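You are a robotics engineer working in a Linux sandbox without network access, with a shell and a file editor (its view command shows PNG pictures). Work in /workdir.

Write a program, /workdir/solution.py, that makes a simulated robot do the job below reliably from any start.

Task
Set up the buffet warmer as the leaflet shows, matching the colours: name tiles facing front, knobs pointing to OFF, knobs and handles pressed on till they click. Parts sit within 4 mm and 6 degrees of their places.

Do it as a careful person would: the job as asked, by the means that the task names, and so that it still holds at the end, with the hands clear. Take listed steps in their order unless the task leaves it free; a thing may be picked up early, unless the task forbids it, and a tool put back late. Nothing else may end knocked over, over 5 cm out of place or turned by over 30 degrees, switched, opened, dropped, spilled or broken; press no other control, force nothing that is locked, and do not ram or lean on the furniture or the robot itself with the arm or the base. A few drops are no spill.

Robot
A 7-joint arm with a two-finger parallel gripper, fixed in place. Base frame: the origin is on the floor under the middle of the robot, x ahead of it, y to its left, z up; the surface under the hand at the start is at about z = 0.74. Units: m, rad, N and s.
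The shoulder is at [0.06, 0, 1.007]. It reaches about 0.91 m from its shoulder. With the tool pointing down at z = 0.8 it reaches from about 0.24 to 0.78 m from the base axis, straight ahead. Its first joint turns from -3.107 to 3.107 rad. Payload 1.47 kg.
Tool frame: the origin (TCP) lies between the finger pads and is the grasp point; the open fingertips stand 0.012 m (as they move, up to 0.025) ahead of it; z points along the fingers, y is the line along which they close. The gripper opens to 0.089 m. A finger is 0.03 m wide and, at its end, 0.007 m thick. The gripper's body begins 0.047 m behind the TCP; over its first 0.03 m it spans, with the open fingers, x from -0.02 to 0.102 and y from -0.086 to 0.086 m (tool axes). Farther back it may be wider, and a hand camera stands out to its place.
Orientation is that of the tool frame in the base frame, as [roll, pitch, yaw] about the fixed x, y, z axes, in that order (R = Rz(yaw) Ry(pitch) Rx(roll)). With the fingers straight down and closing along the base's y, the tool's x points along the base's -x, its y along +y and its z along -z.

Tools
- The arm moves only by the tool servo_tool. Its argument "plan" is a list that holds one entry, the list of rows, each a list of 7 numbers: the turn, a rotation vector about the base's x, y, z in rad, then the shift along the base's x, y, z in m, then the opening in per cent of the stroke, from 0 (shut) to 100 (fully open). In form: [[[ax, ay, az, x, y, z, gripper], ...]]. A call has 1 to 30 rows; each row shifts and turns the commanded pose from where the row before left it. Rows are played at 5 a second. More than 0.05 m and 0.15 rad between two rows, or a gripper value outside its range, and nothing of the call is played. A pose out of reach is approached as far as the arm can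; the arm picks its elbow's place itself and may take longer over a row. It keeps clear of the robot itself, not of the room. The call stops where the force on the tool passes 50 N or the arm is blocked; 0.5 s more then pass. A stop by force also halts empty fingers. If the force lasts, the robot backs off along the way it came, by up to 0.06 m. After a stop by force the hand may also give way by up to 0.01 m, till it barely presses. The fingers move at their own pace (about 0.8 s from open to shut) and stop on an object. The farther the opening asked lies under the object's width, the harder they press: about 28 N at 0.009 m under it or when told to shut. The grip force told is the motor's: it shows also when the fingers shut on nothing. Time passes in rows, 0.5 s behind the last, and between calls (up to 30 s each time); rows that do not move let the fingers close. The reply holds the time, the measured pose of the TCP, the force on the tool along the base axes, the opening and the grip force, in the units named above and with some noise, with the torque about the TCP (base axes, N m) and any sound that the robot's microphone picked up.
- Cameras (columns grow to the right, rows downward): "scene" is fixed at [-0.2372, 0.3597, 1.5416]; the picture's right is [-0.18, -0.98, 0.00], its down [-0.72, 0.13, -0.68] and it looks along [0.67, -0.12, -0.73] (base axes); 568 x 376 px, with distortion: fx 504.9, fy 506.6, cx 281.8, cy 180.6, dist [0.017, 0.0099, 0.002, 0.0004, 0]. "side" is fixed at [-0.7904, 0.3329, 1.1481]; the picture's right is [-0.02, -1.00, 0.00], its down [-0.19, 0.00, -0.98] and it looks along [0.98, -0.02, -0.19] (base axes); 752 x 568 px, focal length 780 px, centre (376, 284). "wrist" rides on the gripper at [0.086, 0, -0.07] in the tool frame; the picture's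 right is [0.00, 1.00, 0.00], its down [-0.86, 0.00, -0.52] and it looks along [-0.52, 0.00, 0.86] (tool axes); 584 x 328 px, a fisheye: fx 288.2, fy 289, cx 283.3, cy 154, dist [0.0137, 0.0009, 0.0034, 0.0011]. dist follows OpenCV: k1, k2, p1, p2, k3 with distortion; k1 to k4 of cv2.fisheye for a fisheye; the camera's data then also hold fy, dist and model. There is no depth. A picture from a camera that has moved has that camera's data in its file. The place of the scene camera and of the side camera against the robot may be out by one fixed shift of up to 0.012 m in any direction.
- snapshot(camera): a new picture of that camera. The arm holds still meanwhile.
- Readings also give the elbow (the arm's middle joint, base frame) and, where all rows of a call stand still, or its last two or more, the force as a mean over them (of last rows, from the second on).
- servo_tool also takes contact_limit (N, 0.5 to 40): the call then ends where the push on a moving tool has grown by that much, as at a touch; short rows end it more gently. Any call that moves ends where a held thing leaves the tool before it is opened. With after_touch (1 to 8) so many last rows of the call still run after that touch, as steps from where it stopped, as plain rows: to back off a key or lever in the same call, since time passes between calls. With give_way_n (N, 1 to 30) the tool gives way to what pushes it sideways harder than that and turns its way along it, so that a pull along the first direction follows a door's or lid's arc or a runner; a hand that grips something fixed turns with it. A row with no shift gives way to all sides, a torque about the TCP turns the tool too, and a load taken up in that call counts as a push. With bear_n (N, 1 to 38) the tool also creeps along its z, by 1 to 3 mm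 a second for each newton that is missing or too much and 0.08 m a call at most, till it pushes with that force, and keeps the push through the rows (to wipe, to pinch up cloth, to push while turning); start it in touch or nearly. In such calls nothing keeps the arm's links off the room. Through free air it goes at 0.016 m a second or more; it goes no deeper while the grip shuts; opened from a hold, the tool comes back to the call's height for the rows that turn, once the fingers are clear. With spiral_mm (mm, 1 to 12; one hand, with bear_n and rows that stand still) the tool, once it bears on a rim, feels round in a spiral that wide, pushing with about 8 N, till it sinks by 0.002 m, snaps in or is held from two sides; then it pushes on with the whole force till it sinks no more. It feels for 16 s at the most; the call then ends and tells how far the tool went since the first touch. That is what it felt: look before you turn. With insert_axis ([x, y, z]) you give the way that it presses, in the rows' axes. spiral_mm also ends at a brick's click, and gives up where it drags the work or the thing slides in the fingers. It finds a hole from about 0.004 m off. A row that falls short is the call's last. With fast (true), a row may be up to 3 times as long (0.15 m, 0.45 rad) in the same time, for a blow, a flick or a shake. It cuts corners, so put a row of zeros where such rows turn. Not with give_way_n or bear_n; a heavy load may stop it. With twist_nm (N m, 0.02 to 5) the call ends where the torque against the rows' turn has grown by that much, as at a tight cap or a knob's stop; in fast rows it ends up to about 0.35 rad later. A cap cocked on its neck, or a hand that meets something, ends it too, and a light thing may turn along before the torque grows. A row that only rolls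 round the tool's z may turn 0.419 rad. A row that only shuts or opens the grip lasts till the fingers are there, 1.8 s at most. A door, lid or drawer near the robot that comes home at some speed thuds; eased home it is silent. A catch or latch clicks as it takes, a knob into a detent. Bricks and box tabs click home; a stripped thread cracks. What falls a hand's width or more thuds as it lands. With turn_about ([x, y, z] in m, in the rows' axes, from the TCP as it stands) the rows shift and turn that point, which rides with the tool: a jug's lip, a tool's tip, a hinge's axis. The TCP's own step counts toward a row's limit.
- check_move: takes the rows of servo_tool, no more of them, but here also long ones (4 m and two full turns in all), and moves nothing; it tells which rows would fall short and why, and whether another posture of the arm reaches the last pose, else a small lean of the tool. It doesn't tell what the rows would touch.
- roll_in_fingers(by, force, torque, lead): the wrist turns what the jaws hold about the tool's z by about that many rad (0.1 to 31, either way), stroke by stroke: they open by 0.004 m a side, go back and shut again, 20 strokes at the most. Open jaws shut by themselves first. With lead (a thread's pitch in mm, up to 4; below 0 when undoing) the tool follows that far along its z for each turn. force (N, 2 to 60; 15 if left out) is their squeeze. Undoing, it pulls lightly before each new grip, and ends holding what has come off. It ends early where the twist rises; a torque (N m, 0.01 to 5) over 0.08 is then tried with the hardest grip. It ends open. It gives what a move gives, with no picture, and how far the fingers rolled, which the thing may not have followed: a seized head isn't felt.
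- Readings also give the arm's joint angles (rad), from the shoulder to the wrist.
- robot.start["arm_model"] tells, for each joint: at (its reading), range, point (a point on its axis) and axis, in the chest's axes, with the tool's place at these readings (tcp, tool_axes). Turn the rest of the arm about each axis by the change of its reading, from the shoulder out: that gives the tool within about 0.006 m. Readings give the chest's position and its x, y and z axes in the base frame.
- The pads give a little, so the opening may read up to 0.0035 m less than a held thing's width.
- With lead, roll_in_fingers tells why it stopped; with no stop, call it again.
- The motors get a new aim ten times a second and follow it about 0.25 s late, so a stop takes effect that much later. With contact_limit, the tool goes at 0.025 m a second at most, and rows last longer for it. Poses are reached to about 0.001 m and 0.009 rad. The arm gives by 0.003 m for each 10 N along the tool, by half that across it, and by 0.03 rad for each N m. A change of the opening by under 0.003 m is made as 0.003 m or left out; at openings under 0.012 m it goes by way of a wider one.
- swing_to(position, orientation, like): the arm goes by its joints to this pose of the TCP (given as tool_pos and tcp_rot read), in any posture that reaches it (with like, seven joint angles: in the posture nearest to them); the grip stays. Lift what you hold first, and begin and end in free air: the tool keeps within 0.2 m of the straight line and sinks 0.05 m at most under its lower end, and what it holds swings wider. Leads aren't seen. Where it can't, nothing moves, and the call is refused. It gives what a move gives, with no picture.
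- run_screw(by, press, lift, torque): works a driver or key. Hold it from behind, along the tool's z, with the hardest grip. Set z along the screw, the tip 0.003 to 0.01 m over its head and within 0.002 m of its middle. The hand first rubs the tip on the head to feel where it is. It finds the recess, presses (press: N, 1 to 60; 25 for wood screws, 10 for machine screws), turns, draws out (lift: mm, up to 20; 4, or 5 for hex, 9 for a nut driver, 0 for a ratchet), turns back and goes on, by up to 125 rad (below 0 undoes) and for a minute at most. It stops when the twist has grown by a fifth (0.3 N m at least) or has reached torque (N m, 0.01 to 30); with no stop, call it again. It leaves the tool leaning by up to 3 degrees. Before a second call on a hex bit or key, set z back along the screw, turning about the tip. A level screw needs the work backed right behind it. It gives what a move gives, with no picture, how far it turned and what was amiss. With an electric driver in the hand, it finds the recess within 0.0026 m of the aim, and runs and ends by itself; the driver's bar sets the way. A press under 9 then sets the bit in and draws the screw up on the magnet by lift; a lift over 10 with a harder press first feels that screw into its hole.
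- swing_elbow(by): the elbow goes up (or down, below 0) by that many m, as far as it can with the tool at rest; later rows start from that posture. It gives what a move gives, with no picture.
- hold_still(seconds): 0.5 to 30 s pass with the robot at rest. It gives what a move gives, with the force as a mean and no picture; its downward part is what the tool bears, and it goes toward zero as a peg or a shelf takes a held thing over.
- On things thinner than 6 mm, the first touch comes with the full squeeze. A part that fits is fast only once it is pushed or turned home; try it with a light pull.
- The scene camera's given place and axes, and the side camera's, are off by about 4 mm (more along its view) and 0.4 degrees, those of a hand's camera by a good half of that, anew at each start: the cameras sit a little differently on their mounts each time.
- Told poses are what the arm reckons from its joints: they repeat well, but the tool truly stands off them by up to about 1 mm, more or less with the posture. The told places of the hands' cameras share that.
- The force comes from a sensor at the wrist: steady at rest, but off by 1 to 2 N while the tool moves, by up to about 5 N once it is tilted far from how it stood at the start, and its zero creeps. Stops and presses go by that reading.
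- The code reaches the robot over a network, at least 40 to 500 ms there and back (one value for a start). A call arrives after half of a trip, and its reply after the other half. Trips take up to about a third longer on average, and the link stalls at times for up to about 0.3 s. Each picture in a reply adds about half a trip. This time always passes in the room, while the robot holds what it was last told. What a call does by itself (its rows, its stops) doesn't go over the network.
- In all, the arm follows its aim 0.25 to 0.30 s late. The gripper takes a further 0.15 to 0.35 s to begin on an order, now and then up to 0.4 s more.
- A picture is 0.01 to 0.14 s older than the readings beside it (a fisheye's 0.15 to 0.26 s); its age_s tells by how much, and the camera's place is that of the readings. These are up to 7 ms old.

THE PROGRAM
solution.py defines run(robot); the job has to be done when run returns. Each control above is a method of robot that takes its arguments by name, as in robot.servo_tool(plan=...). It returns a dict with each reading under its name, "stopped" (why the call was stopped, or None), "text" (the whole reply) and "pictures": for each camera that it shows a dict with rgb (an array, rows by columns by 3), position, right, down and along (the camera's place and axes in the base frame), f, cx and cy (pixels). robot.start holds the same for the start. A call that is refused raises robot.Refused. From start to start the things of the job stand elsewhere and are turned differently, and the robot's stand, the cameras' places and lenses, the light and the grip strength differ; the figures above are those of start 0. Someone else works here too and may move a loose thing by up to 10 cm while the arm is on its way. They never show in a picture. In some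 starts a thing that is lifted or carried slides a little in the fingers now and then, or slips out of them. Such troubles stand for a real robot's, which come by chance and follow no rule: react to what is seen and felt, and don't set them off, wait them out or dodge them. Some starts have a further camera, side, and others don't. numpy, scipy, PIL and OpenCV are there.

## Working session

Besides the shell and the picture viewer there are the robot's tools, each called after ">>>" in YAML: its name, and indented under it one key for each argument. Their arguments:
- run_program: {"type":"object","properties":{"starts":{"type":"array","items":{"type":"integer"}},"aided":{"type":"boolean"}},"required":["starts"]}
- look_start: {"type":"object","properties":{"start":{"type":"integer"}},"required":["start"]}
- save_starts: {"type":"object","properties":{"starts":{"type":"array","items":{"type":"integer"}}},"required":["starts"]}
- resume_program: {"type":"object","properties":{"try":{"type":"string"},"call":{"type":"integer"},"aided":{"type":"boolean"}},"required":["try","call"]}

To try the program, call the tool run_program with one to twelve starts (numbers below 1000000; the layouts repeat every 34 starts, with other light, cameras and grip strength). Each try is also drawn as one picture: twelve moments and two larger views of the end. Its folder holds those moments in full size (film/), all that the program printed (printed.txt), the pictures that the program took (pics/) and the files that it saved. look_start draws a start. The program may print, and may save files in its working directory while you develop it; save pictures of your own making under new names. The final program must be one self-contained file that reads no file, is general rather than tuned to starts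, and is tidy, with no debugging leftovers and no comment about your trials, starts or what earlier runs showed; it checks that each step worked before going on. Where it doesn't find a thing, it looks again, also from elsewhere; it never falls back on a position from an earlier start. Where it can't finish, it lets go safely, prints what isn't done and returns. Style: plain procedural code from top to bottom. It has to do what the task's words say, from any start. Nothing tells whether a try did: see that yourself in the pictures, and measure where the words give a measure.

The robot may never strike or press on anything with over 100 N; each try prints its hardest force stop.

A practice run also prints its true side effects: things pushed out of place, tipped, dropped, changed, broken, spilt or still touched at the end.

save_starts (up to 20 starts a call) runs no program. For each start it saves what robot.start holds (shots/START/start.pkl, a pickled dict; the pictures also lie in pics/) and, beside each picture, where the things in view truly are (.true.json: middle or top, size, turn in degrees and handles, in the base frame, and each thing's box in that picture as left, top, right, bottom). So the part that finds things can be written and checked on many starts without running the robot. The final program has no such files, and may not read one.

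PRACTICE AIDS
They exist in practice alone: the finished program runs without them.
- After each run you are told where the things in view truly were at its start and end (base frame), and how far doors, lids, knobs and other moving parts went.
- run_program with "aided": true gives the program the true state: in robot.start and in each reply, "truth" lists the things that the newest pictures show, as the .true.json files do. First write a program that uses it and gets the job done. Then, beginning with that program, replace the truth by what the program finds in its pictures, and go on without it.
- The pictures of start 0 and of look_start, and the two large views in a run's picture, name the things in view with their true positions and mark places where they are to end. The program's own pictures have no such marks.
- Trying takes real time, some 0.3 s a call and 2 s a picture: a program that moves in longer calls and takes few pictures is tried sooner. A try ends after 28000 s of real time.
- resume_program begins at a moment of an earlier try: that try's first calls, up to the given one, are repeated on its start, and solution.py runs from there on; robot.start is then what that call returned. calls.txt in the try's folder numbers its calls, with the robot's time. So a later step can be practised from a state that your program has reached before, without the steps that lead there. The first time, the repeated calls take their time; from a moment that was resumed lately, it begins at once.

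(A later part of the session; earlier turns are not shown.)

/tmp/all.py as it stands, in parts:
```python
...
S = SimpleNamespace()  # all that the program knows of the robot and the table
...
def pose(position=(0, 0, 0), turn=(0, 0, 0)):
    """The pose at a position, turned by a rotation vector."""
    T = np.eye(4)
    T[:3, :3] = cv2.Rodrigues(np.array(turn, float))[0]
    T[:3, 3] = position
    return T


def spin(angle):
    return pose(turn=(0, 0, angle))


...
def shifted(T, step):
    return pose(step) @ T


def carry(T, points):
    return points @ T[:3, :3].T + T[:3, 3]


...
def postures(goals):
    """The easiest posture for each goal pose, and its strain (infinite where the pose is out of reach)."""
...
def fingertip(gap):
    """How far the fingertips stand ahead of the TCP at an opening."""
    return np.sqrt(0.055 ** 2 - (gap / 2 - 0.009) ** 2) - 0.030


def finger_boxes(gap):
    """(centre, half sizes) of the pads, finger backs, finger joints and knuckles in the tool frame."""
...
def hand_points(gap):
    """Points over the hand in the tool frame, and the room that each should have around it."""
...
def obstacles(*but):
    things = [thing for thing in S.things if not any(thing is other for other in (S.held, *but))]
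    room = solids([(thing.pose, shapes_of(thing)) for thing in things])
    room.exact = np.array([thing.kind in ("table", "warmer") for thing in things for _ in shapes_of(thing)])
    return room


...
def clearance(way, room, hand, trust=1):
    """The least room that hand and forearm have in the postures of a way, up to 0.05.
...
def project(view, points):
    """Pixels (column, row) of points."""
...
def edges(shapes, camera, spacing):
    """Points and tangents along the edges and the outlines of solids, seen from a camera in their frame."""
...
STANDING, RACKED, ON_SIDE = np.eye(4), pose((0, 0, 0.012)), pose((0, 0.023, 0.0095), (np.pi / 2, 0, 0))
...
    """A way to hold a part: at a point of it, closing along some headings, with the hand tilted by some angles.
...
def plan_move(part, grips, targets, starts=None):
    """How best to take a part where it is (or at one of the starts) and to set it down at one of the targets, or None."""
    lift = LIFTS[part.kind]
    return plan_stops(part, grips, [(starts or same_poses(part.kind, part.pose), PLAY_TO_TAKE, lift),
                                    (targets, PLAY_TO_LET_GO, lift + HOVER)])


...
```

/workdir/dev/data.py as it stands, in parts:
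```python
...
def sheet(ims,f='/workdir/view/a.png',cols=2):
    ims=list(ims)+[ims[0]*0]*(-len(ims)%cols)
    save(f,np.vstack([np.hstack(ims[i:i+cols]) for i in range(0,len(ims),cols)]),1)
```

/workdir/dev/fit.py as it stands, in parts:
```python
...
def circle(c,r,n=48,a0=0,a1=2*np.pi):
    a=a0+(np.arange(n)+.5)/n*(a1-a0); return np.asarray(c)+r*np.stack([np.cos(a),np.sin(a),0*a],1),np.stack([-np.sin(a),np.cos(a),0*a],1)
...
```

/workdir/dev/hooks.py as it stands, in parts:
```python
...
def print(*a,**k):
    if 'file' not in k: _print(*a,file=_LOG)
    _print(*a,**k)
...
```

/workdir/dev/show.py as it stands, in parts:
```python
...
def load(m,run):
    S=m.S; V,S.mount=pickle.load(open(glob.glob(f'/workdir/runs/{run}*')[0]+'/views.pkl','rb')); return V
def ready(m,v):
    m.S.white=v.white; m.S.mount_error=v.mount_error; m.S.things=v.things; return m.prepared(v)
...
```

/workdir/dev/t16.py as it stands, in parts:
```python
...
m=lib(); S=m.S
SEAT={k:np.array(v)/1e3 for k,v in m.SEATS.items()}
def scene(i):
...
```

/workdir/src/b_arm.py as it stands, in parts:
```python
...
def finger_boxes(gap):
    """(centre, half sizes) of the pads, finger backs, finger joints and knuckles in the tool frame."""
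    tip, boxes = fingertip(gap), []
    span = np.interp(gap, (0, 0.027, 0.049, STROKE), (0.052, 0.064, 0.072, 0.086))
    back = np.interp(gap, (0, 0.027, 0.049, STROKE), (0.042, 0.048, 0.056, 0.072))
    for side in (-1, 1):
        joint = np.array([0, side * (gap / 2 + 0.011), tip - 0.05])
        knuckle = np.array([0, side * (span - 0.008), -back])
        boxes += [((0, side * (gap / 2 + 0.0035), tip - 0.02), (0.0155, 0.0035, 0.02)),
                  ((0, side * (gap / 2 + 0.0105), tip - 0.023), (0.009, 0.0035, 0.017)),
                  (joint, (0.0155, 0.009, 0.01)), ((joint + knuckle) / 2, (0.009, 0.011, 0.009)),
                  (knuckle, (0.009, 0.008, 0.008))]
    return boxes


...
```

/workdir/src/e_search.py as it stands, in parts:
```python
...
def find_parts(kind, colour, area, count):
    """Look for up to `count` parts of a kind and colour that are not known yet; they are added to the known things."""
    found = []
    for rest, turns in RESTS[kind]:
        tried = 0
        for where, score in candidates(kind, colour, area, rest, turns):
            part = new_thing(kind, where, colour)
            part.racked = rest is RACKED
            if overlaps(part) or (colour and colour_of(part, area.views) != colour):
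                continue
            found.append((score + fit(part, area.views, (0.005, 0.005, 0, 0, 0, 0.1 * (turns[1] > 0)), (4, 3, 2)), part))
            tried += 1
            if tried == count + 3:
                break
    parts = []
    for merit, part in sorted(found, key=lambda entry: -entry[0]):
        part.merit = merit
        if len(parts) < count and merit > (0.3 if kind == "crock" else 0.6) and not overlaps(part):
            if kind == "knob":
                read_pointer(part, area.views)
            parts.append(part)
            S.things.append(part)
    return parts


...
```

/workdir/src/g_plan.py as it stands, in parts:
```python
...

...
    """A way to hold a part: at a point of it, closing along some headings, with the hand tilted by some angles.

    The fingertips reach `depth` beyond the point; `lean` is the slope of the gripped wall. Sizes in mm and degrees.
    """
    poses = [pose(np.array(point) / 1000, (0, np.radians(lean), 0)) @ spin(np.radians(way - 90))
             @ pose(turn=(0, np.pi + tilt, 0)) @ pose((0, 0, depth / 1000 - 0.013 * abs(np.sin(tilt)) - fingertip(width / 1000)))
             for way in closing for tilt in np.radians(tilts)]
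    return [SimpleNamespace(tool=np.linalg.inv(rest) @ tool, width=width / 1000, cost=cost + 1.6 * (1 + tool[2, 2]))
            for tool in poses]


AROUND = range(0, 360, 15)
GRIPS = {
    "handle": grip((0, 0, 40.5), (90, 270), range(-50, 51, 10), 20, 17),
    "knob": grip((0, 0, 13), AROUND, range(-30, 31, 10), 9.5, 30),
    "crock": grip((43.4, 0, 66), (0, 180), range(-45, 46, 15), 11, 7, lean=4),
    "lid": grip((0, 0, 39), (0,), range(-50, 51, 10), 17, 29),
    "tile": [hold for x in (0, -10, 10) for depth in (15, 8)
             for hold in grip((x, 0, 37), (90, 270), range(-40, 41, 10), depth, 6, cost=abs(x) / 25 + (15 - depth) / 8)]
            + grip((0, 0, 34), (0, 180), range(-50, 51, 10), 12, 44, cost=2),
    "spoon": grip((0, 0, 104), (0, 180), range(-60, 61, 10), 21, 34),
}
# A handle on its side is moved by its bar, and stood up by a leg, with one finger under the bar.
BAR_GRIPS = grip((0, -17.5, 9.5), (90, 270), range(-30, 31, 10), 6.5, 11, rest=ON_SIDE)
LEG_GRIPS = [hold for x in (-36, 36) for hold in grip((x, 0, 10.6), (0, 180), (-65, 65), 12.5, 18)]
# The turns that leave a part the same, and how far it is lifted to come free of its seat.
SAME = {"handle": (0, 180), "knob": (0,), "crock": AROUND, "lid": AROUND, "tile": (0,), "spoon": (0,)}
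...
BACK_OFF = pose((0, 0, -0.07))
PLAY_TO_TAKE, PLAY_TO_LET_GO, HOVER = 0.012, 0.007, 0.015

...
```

View /workdir/view/a.png

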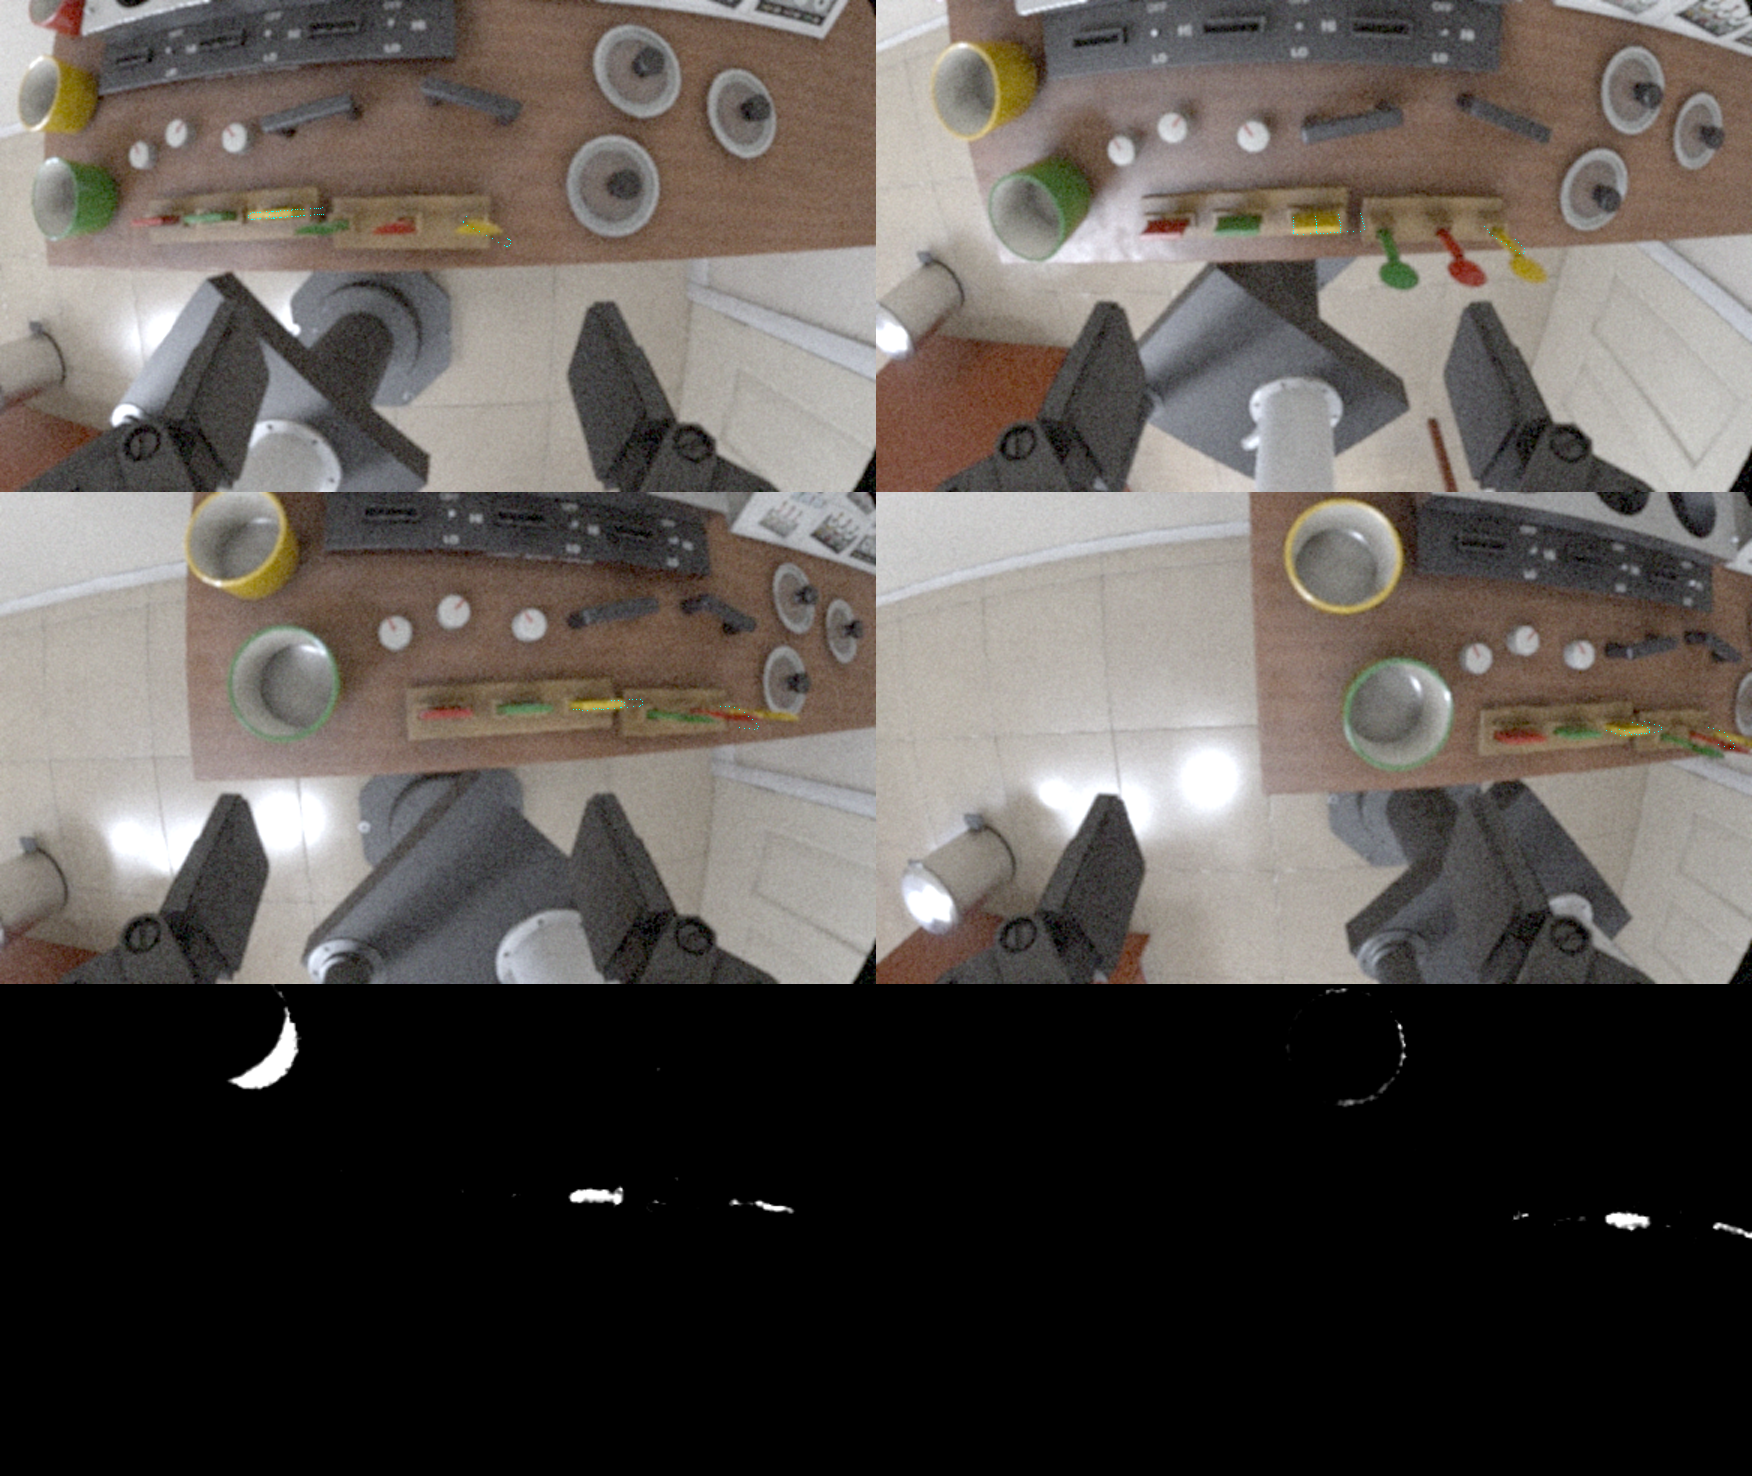

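```bash
cd /workdir/dev && sed -i 's/(0.3 if kind == "crock" else 0.6)/(0.27 if kind == "crock" else 0.65)/' ../src/e_search.py && cat > t19.py <<'E'
from t16 import *
for i in map(int,sys.argv[1:]):
    TT,w=scene(i); hs=[t for t in TT if t.kind=='handle']; h=hs[0]; P=h.pose; hs[1].pose=w.pose@m.pose((-.2,0,.076),(0,0,np.pi/2))
    spots = [S.warmer.pose @ m.pose((x, 0, 0.076), np.radians(turn) * m.UP) for x in (-0.0625, 0.0625) for turn in (90, 270)]
    standing = [m.shifted(spot @ m.spin(turn),.006*m.UP) for spot in spots for turn in (0, -0.3, 0.3)]
    f=lambda p:p and 'c%.1f %s'%(p.cost,p.stations[1].above)
    p2=m.plan_move(h,m.LEG_GRIPS,standing,[s@m.ON_SIDE for s in spots]); print(i,'on warmer',f(p2))
    for yaw in (0,np.pi):
        h.pose=P@m.spin(yaw)@m.ON_SIDE
        p=m.plan_move(h,m.LEG_GRIPS,standing); b=p2 and m.plan_move(h,m.BAR_GRIPS,[p2.stations[0].tool@np.linalg.inv(p2.grip.tool)])
        print('   direct',f(p),'bar',f(b))
E
(python t16.py 6 13 27 > /tmp/a.txt 2>&1 & python t19.py 3 6 11 12 16 19 22 > /tmp/b.txt 2>&1; wait); cat /tmp/a.txt /tmp/b.txt
```

```text
6
  handle c0.1 tilt 0 cam  90 | c1.4 tilt40 cam  90
  knob   c2.7 tilt30 cam -45 | c3.9 tilt30 cam  30 | c2.5 tilt30 cam -60
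  crock  c1.3 tilt 4 cam  75 | c1.3 tilt 4 cam 105 | c1.6 tilt16 cam  29
  lid    c0.0 tilt 0 cam  75 | c0.1 tilt20 cam  75 | c1.0 tilt40 cam  75
  tile   c2.2 tilt10 cam  -0 | c1.2 tilt20 cam-180 | c1.3 tilt20 cam  -0
  spoon  c2.9 tilt30 cam -90 | c3.1 tilt30 cam -90 | c2.3 tilt40 cam  90
  29s
13
  handle c0.2 tilt10 cam  90 | c1.0 tilt30 cam  90
  knob   c2.9 tilt30 cam -45 | c3.6 tilt30 cam 105 | c2.4 tilt30 cam -45
  crock  c1.3 tilt 4 cam  75 | c1.3 tilt 4 cam 105 | c1.6 tilt16 cam  76
  lid    c0.0 tilt10 cam  90 | c1.1 tilt40 cam  45 | c0.1 tilt20 cam  60
  tile   c1.8 tilt10 cam  -0 | c1.2 tilt20 cam 180 | c1.3 tilt20 cam  -0
  spoon  c3.0 tilt40 cam  90 | c3.2 tilt30 cam -90 | c1.6 tilt40 cam  90
  28s
27
  handle c0.3 tilt 0 cam  90 | c0.9 tilt20 cam  90
  knob   c4.2 tilt30 cam 135 | c4.1 tilt10 cam  45 | c2.9 tilt30 cam -45
  crock  c1.3 tilt 4 cam  90 | c1.3 tilt 4 cam 105 | c1.3 tilt 4 cam  90
  lid    c0.0 tilt 0 cam 105 | c0.0 tilt 0 cam  90 | c0.0 tilt 0 cam  75
  tile   c4.7 tilt10 cam-180 | c1.0 tilt20 cam 180 | c1.4 tilt20 cam 180
  spoon  c4.5 tilt30 cam -90 | c6.3 tilt30 cam -90 | c3.6 tilt10 cam -90
  30s
3 on warmer c4.8 [ 1.06  1.02 -0.21  1.06 -0.8   1.67  2.18]
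   direct c8.3 [ 1.06  1.02 -0.21  1.06 -0.8   1.67  2.18] bar c2.5 [ 0.53  0.7   0.    1.3  -0.    1.15 -0.24]
   direct None bar c2.6 [ 0.53  0.7   0.    1.3  -0.    1.15 -0.24]
6 on warmer c5.3 [ 0.82  0.91 -0.37  1.33 -1.21  0.75  2.  ]
   direct c5.7 [ 0.81  0.87 -0.3   1.37 -1.11  1.04  2.07] bar c3.5 [ 0.32  0.97  0.02  0.86  0.06  1.15 -0.49]
   direct None bar c3.2 [ 0.32  0.97  0.02  0.86  0.06  1.15 -0.49]
11 on warmer c4.8 [ 0.94  1.05 -0.23  1.01 -0.83  1.61  2.11]
   direct c7.4 [ 0.94  1.05 -0.23  1.01 -0.83  1.61  2.11] bar c2.5 [ 0.42  0.84  0.    1.06 -0.    1.24 -0.31]
   direct None bar c2.7 [ 0.42  0.84  0.    1.06 -0.    1.24 -0.31]
12 on warmer c4.8 [ 0.98  0.96 -0.22  1.18 -0.87  1.53  2.16]
   direct None bar c2.5 [ 0.44  0.79  0.    1.13 -0.    1.21 -0.36]
   direct None bar c2.7 [ 0.44  0.79  0.    1.13 -0.    1.21 -0.36]
16 on warmer c4.8 [ 0.88  1.   -0.24  1.12 -0.88  1.51  2.11]
   direct None bar c2.5 [ 0.53  0.71  0.    1.27 -0.    1.16 -0.21]
   direct None bar c2.7 [ 0.53  0.71  0.    1.27 -0.    1.16 -0.21]
19 on warmer c4.9 [ 0.25  1.    0.27  1.13  0.94  1.32 -2.04]
   direct None bar c2.5 [ 0.54  0.84  0.    1.05 -0.    1.25 -0.24]
   direct None bar c2.6 [ 0.54  0.84  0.    1.05 -0.    1.25 -0.24]
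22 on warmer c4.8 [ 0.06  1.02  0.23  1.08  0.86  1.55 -2.11]
   direct c5.9 [ 0.06  1.02  0.23  1.08  0.86  1.55 -2.11] bar c2.5 [ 0.35  0.74  0.    1.23 -0.    1.17 -0.47]
   direct None bar c2.7 [ 0.35  0.74  0.    1.23 -0.    1.17 -0.47]
```

```bash
cd /workdir && python - <<'E'
s=open('src/g_plan.py').read()
a=s.index('def grip('); b=s.index('# The turns that leave')
s=s[:a]+'''def grip(point, closing, tilts, depth, width, lean=0, cost=0, rest=STANDING):
    """Ways to hold a part: aiming at a point of it, closing along some headings, with the hand tilted by some angles.

    The fingers' lowest corner is `depth` under the point; `lean` is the slope of the gripped wall. In mm and degrees.
    """
    poses = [pose(np.array(point) / 1000, (0, np.radians(lean), 0)) @ spin(np.radians(way - 90)) @ pose(turn=(0, np.pi + tilt, 0))
             @ pose((0, 0, (depth - 15.5 * abs(np.sin(tilt))) / np.cos(tilt) / 1000 - fingertip(width / 1000)))
             for way in closing for tilt in np.radians(tilts)]
    return [SimpleNamespace(tool=np.linalg.inv(rest) @ tool, width=width / 1000, cost=cost + 2 * (1 + tool[2, 2]))
            for tool in poses]


AROUND = range(0, 360, 15)
GRIPS = {
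    "handle": grip((0, 0, 40.5), (90, 270), range(-50, 51, 10), 20, 17),
    "knob": grip((0, 0, 23), AROUND, range(-30, 31, 10), 19.5, 30),
    "crock": grip((43.6, 0, 70), (0, 180), range(-45, 46, 15), 15, 7, lean=4),
    "lid": grip((0, 0, 45), (0,), range(-50, 51, 10), 23, 29),
    "tile": [hold for x in (0, -10, 10) for depth in (15, 8)
             for hold in grip((x, 0, 37), (90, 270), range(-40, 41, 10), depth, 6, cost=abs(x) / 25 + (15 - depth) / 8)]
            + grip((0, 0, 42), (0, 180), range(-50, 51, 10), 21, 44, cost=2),
    "spoon": grip((0, 0, 104), (0, 180), range(-60, 61, 10), 22, 34),
}
# A handle on its side is moved by its bar, and stood up by a leg, with one finger under the bar.
BAR_GRIPS = grip((0, -17.5, 9.5), (90, 270), range(-30, 31, 10), 6.5, 11, rest=ON_SIDE)
LEG_GRIPS = [hold for x in (-36, 36) for hold in grip((x, 0, 10.6), (0, 180), (-65, 65), 14.4, 18)]
'''+s[b:]
open('src/g_plan.py','w').write(s)
E
cd dev; (python t16.py 6 27 2 > /tmp/a.txt 2>&1 & (python t19.py 3 12; python t16.py 20 15) > /tmp/b.txt 2>&1; wait); cat /tmp/a.txt /tmp/b.txt
```

```text
6
  handle c0.1 tilt 0 cam  90 | c1.5 tilt40 cam  90
  knob   c2.3 tilt10 cam  45 | c2.6 tilt10 cam  45 | c2.4 tilt10 cam  45
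  crock  c1.3 tilt 4 cam  75 | c1.3 tilt 4 cam 105 | c1.4 tilt16 cam  29
  lid    c0.0 tilt 0 cam  75 | c0.1 tilt20 cam  75 | c1.4 tilt40 cam  45
  tile   c2.2 tilt10 cam  -0 | c1.2 tilt20 cam-180 | c1.3 tilt20 cam-180
  spoon  c3.1 tilt40 cam  90 | c3.2 tilt40 cam  90 | c2.5 tilt40 cam  90
  27s
27
  handle c0.3 tilt 0 cam  90 | c0.9 tilt20 cam  90
  knob   c4.7 tilt20 cam 135 | c2.8 tilt10 cam  45 | c2.7 tilt10 cam  45
  crock  c1.3 tilt 4 cam  90 | c1.3 tilt 4 cam 105 | c1.3 tilt 4 cam  90
  lid    c0.0 tilt 0 cam 105 | c0.0 tilt 0 cam  90 | c0.0 tilt 0 cam  75
  tile   c4.6 tilt10 cam-180 | c1.0 tilt20 cam 180 | c1.4 tilt20 cam 180
  spoon  c5.0 tilt30 cam -90 | c6.6 tilt30 cam -90 | c3.6 tilt10 cam -90
  29s
2
  handle c0.1 tilt 0 cam -90 | c0.2 tilt 0 cam -90
  knob   FAIL | c5.2 tilt20 cam-105 | FAIL
  crock  c1.3 tilt 4 cam-105 | c1.3 tilt 4 cam -90 | c1.3 tilt 4 cam -90
  lid    c0.0 tilt10 cam-120 | c0.0 tilt 0 cam-105 | c0.0 tilt 0 cam -90
  tile   c6.0 tilt10 cam  -0 | c0.9 tilt20 cam-180 | c1.1 tilt20 cam-180
  spoon  c2.8 tilt30 cam -90 | c3.5 tilt30 cam -90 | c0.5 tilt 0 cam -90
  27s
3 on warmer c5.1 [ 1.06  1.02 -0.21  1.06 -0.8   1.67  2.18]
   direct c8.6 [ 1.06  1.02 -0.21  1.06 -0.8   1.67  2.18] bar c2.5 [ 0.53  0.7   0.    1.3  -0.    1.15 -0.24]
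   direct None bar c2.6 [ 0.53  0.7   0.    1.3  -0.    1.15 -0.24]
12 on warmer c5.2 [ 0.98  0.96 -0.22  1.18 -0.87  1.53  2.16]
   direct None bar c2.5 [ 0.44  0.79  0.    1.13 -0.    1.21 -0.36]
   direct None bar c2.7 [ 0.44  0.79  0.    1.13 -0.    1.21 -0.36]
20
  handle c0.8 tilt30 cam  90 | c1.9 tilt40 cam  90
  knob   c2.4 tilt10 cam  45 | c3.1 tilt10 cam  45 | c3.2 tilt10 cam  45
  crock  c1.3 tilt 4 cam  60 | c1.5 tilt30 cam  92 | c1.3 tilt16 cam  76
  lid    c0.0 tilt10 cam  90 | c0.0 tilt10 cam  90 | c0.1 tilt20 cam  75
  tile   c2.6 tilt 0 cam-180 | c1.0 tilt20 cam-180 | c1.1 tilt20 cam-180
  spoon  c4.0 tilt40 cam  90 | c4.8 tilt30 cam -90 | c4.7 tilt50 cam  90
  28s
15
  handle c0.1 tilt 0 cam  90 | c0.9 tilt20 cam  90
  knob   c3.0 tilt10 cam  45 | c2.7 tilt10 cam  45 | c2.8 tilt10 cam  45
  crock  c1.3 tilt 4 cam  90 | c1.3 tilt 4 cam  90 | c1.3 tilt 4 cam  75
  lid    c0.0 tilt 0 cam  90 | c0.0 tilt10 cam  90 | c0.0 tilt 0 cam  75
  tile   c3.9 tilt 0 cam-180 | c1.0 tilt20 cam 180 | c1.5 tilt20 cam 180
  spoon  c4.5 tilt30 cam -90 | c5.6 tilt30 cam -90 | c2.5 tilt10 cam -90
  30s
```

```bash
cd /workdir/dev && cat > t29.py <<'E'
from t16 import *
TT,w=scene(int(sys.argv[1])); t=[t for t in TT if t.kind=='knob'][0]
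room=m.obstacles(t); G=m.GRIPS['knob']
for name,T,play in (('take',t.pose,.012),('put',w.pose@m.pose(SEAT['knob']+(-.125,0,0)),.007)):
    q,c=m.postures([T@g.tool for g in G]); print(name,T[:3,3])
    A=np.array([m.clearance(q[k],room,m.hand_points(.03+play))*1e3 if np.isfinite(c[k]) else np.nan for k in range(len(G))]).reshape(24,7)
    print(np.array2string(A.T,precision=0,max_line_width=200))
E
python t29.py 2; python t29.py 6 | tail -8
```

```text
take [0.27 0.35 0.74]
[[-11. -32. -32.  -6. -14. -38. -38. -15.  -3.   1.   3.   4.  -4.  -4.   2.   3.  -2.  -7. -30. -38. -38. -38. -13.  -9.]
 [ -5. -21. -21.  -5. -14. -21. -21. -15.   4.   4.   4.   4.  -1.   2.   4.   4.  -0.  -3. -21. -21. -21. -21. -13.  -1.]
 [ -1.  -1.  -1.  -1.  -1.  -1.  -1.  -1.   4.   4.   4.   4.   4.   4.   4.   4.   2.   3.  -1.  -1.  -1.  -1.  -3.   4.]
 [  4.   4.   4.   3.   3.   4.   4.   4.   4.   4.   4.   4.   4.   4.   4.   3.   3.   4.   4.   4.   4.   4.   4.   4.]
 [  4.   4.   4.   4.   2.   3.   4.   4.   4.   4.   4.   4.   4.   4.   2.   3.   4.   4.   4.   4.   4.   4.   4.   4.]
 [  4.   4.   4.   4.  -0.  -1.   4.   4.   4.   4.   4.   4.   4.   0.  -1.   3.   4.   4.   4.   4.   4.   4.   4.   4.]
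 [  4.   4.   2.   4.  -2.  -5.  -4.  -4.  -4.  -4.  -4.  -1.  -2.  -4.  -4.   3.  -4.  -4.  -4.  -4.   3.   3.   3.   4.]]
put [0.64 0.31 0.77]
[[-10. -10. -10. -10. -10.  -5. -15.  nan  nan  nan  nan  nan  nan  nan  nan  nan -30.  -5.  -5. -10. -10. -10. -10. -10.]
 [ -2.  -2.  -2.  -2.  -2.  -2.  -2.  -1.  nan  nan  nan  nan  nan  nan  nan -30. -17.  -1.  -2.  -2.  -2.  -2.  -2.   1.]
 [ -1.  -3.  -1.  -1.  -1.  -1.  -1.  -1.  -3. -23. -40. -48. -49. -48. -38. -21.  -2.  -1.  -1.  -1.  -1.  -1.  -1.  -1.]
 [ -2.  -4.   0.  -0.  -0.  -1.  -0.  -1.  -0. -11. -25. -32. -32. -31. -23.  -9.  -0.  -1.  -0.  -1.  -0.  -0.   0.  -4.]
 [-11. -10.  -8.  -8.  -2.  -1.  -1.  -1.  -1.  -1. -12. -18. -17. -17. -11.  -1.  -1.  -1.  -1.  -1.  -3.  -8.  -8. -10.]
 [ nan  nan  nan -29. -17.  -1.  -2.  -2.  -2.  -2.  -2.  -0.  -2.  -2.  -2.  -2.  -2.  -2.  -2.  -1.  nan  nan  nan  nan]
 [ nan  nan  nan  nan -30.  -5.  -5.  -5.  -5.  -5.  -5.  -3.  -2.  -3.  -5.  -5.  -5.  -5. -15.  nan  nan  nan  nan  nan]]
put [0.59 0.29 0.77]
[[ nan  nan -10. -10. -10.  -5.  -5.  -1.  -1.   1.   2.  -2.  -2.   3.   2.   1.  -1.  -1.  -5. -10. -10.  nan  nan  nan]
 [ -2.  -2.  -2.  -2.  -2.  -2.  -2.  -1.  -1.   1.   1.  -2.  -2.   1.   1.   1.  -1.  -1.  -2.  -2.  -2.  -2.  -2.   1.]
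 [ -1.  -3.  -1.  -1.  -1.  -1.  -1.  -1.  -0.   2.   1.  -3.  -1.  -1.  -1.  -1.  -0.  -1.  -1.  -1.  -1.  -1.  -1.  -1.]
 [ -2.  -4.   0.  -0.  -0.  -1.  -0.  -1.  -0.  -0.   0.  -4.  -2.  -4.   0.  -0.  -0.  -1.  -0.  -1.  -0.  -0.   0.  -4.]
 [ -1.  -1.  -1.  -1.  -0.  -1.  -1.  -1.  -1.  -1.  -1.  -1.  -1.  -3.  -1.  -1.  -1.  -1.  -1.  -1.  -0.   2.   1.  -3.]
 [ -2.   1.   1.   1.  -1.  -1.  -2.  -2.  -2.  -2.  -2.   1.  -2.  -2.  -2.  -2.  -2.  -2.  -2.  -1.  -1.   1.   1.  -2.]
 [ -2.   3.   2.   1.  -1.  -1.  -5.  -5.  -5.  nan  nan  nan  nan  nan  -5.  -5.  -5.  -5.  -5.  -1.  -1.   1.   2.  -2.]]
```

```bash
cd /workdir/dev && cat > t30.py <<'E'
from ev import *
ims=[]
for run,k in (('013_start41',3),('013_start41',24),('013_start41',87)):
    V=load(m,run); v=ready(m,V[k]); sc=4
    im=cv2.resize((255*np.clip(v.rgb/v.white/1.0,0,1)**.6).astype(np.uint8),None,fx=sc,fy=sc,interpolation=cv2.INTER_CUBIC)
    for c,h in m.finger_boxes(v.gap)[5:8]:
        p,_=m.edges([('box',np.array(c)*1e3,np.array(h)*1e3)],np.zeros(3),.001)
        for u,w in (m.project(v,m.carry(v.tool,p))+.5)*sc-.5: cv2.circle(im,(int(u),int(w)),0,(0,255,255),-1)
    x=int(m.project(v,m.carry(v.tool,np.array([0,v.gap/2,0])))[0]*sc); ims.append(im[600:,x-150:x+450])
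sheet(ims,cols=3)
E
python t30.py
```

```text
(no output)
```

View /workdir/view/a.png

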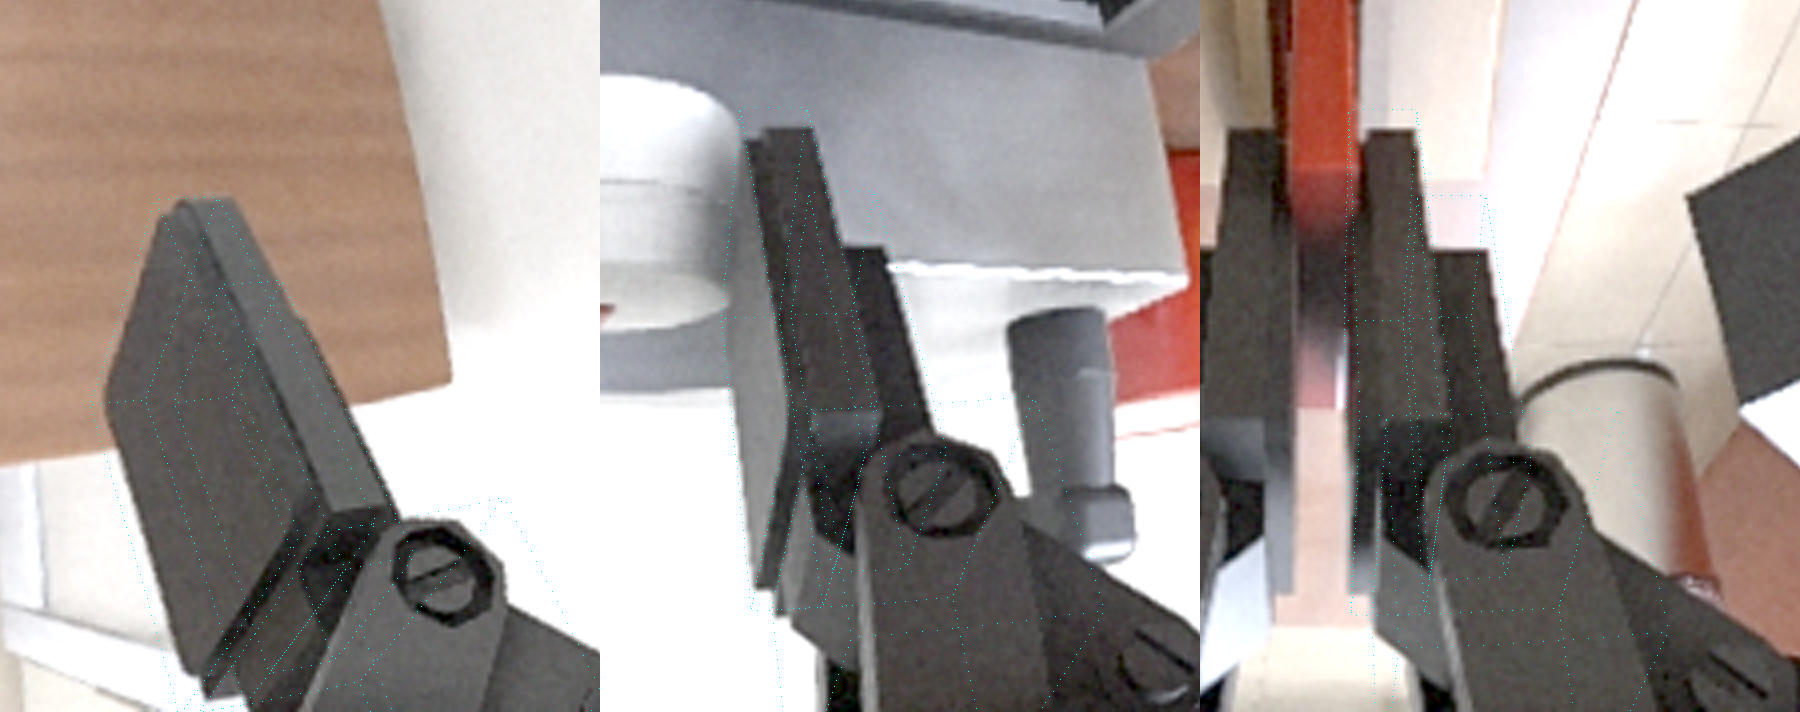

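```bash
cd /workdir && python - <<'E'
def sub(f,a,b):
    s=open(f).read(); assert a in s,(f,a); open(f,'w').write(s.replace(a,b))
sub('src/b_arm.py','((0, side * (gap / 2 + 0.0105), tip - 0.023), (0.009, 0.0035, 0.017))','((0, side * (gap / 2 + 0.0105), tip - 0.025), (0.009, 0.0035, 0.015))')
sub('src/b_arm.py','(joint, (0.0155, 0.009, 0.01))','(joint, (0.0155, 0.0075, 0.009))')
sub('src/g_plan.py','''    "knob": grip((0, 0, 23), AROUND, range(-30, 31, 10), 19.5, 30),''','''    "knob": grip((0, 0, 23), AROUND, range(-30, 31, 10), 19, 30) + grip((0, 0, 23), AROUND, (-15, 0, 15), 16, 30, cost=1),''')
sub('src/g_plan.py','0.012, 0.007, 0.015','0.012, 0.0055, 0.015')
E
cd dev; (python t16.py 6 2 > /tmp/a.txt 2>&1 & python t16.py 27 17 > /tmp/b.txt 2>&1; wait); cat /tmp/a.txt /tmp/b.txt; cd ..; ./mk dev/none.py
```

```text
6
  handle c0.1 tilt 0 cam  90 | c1.4 tilt40 cam  90
  knob   c1.6 tilt15 cam  90 | c1.5 tilt10 cam  75 | c1.6 tilt20 cam -75
  crock  c1.2 tilt 4 cam  75 | c1.3 tilt 4 cam 105 | c1.3 tilt16 cam  29
  lid    c0.0 tilt 0 cam  75 | c0.1 tilt20 cam  75 | c1.4 tilt40 cam  45
  tile   c2.1 tilt10 cam  -0 | c1.2 tilt20 cam-180 | c1.3 tilt20 cam  -0
  spoon  c3.0 tilt40 cam  90 | c3.2 tilt40 cam  90 | c2.5 tilt40 cam  90
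  28s
2
  handle c0.1 tilt 0 cam -90 | c0.2 tilt 0 cam -90
  knob   c2.9 tilt10 cam  75 | c3.0 tilt 0 cam-180 | c3.1 tilt 0 cam-180
  crock  c1.2 tilt 4 cam-105 | c1.2 tilt 4 cam -90 | c1.2 tilt 4 cam -90
  lid    c0.0 tilt10 cam-120 | c0.0 tilt 0 cam-105 | c0.0 tilt 0 cam -90
  tile   c5.9 tilt10 cam  -0 | c1.0 tilt20 cam-180 | c1.2 tilt20 cam-180
  spoon  c2.6 tilt30 cam -90 | c3.2 tilt30 cam -90 | c0.5 tilt 0 cam -90
  33s
27
  handle c0.3 tilt 0 cam  90 | c0.8 tilt10 cam  90
  knob   c3.1 tilt 0 cam-180 | c1.4 tilt15 cam  90 | c1.7 tilt10 cam 105
  crock  c1.2 tilt 4 cam  90 | c1.2 tilt 4 cam 105 | c1.2 tilt 4 cam  90
  lid    c0.0 tilt 0 cam 105 | c0.0 tilt 0 cam  90 | c0.0 tilt 0 cam  75
  tile   c4.6 tilt10 cam-180 | c1.0 tilt20 cam 180 | c1.4 tilt20 cam 180
  spoon  c4.7 tilt30 cam -90 | c6.4 tilt30 cam -90 | c3.6 tilt10 cam -90
  31s
17
  handle c0.5 tilt20 cam  90 | FAIL
  knob   c1.6 tilt15 cam  90 | c1.8 tilt10 cam  75 | c1.7 tilt20 cam 105
  crock  c1.2 tilt 4 cam  75 | c1.4 tilt16 cam  91 | c1.2 tilt 4 cam  90
  lid    c0.0 tilt 0 cam  90 | c2.1 tilt50 cam 165 | c0.1 tilt20 cam  75
  tile   c1.8 tilt10 cam  -0 | c1.2 tilt20 cam 180 | c1.3 tilt20 cam 180
  spoon  c3.4 tilt40 cam  90 | c3.5 tilt30 cam -90 | c1.5 tilt30 cam -90
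  33s
```

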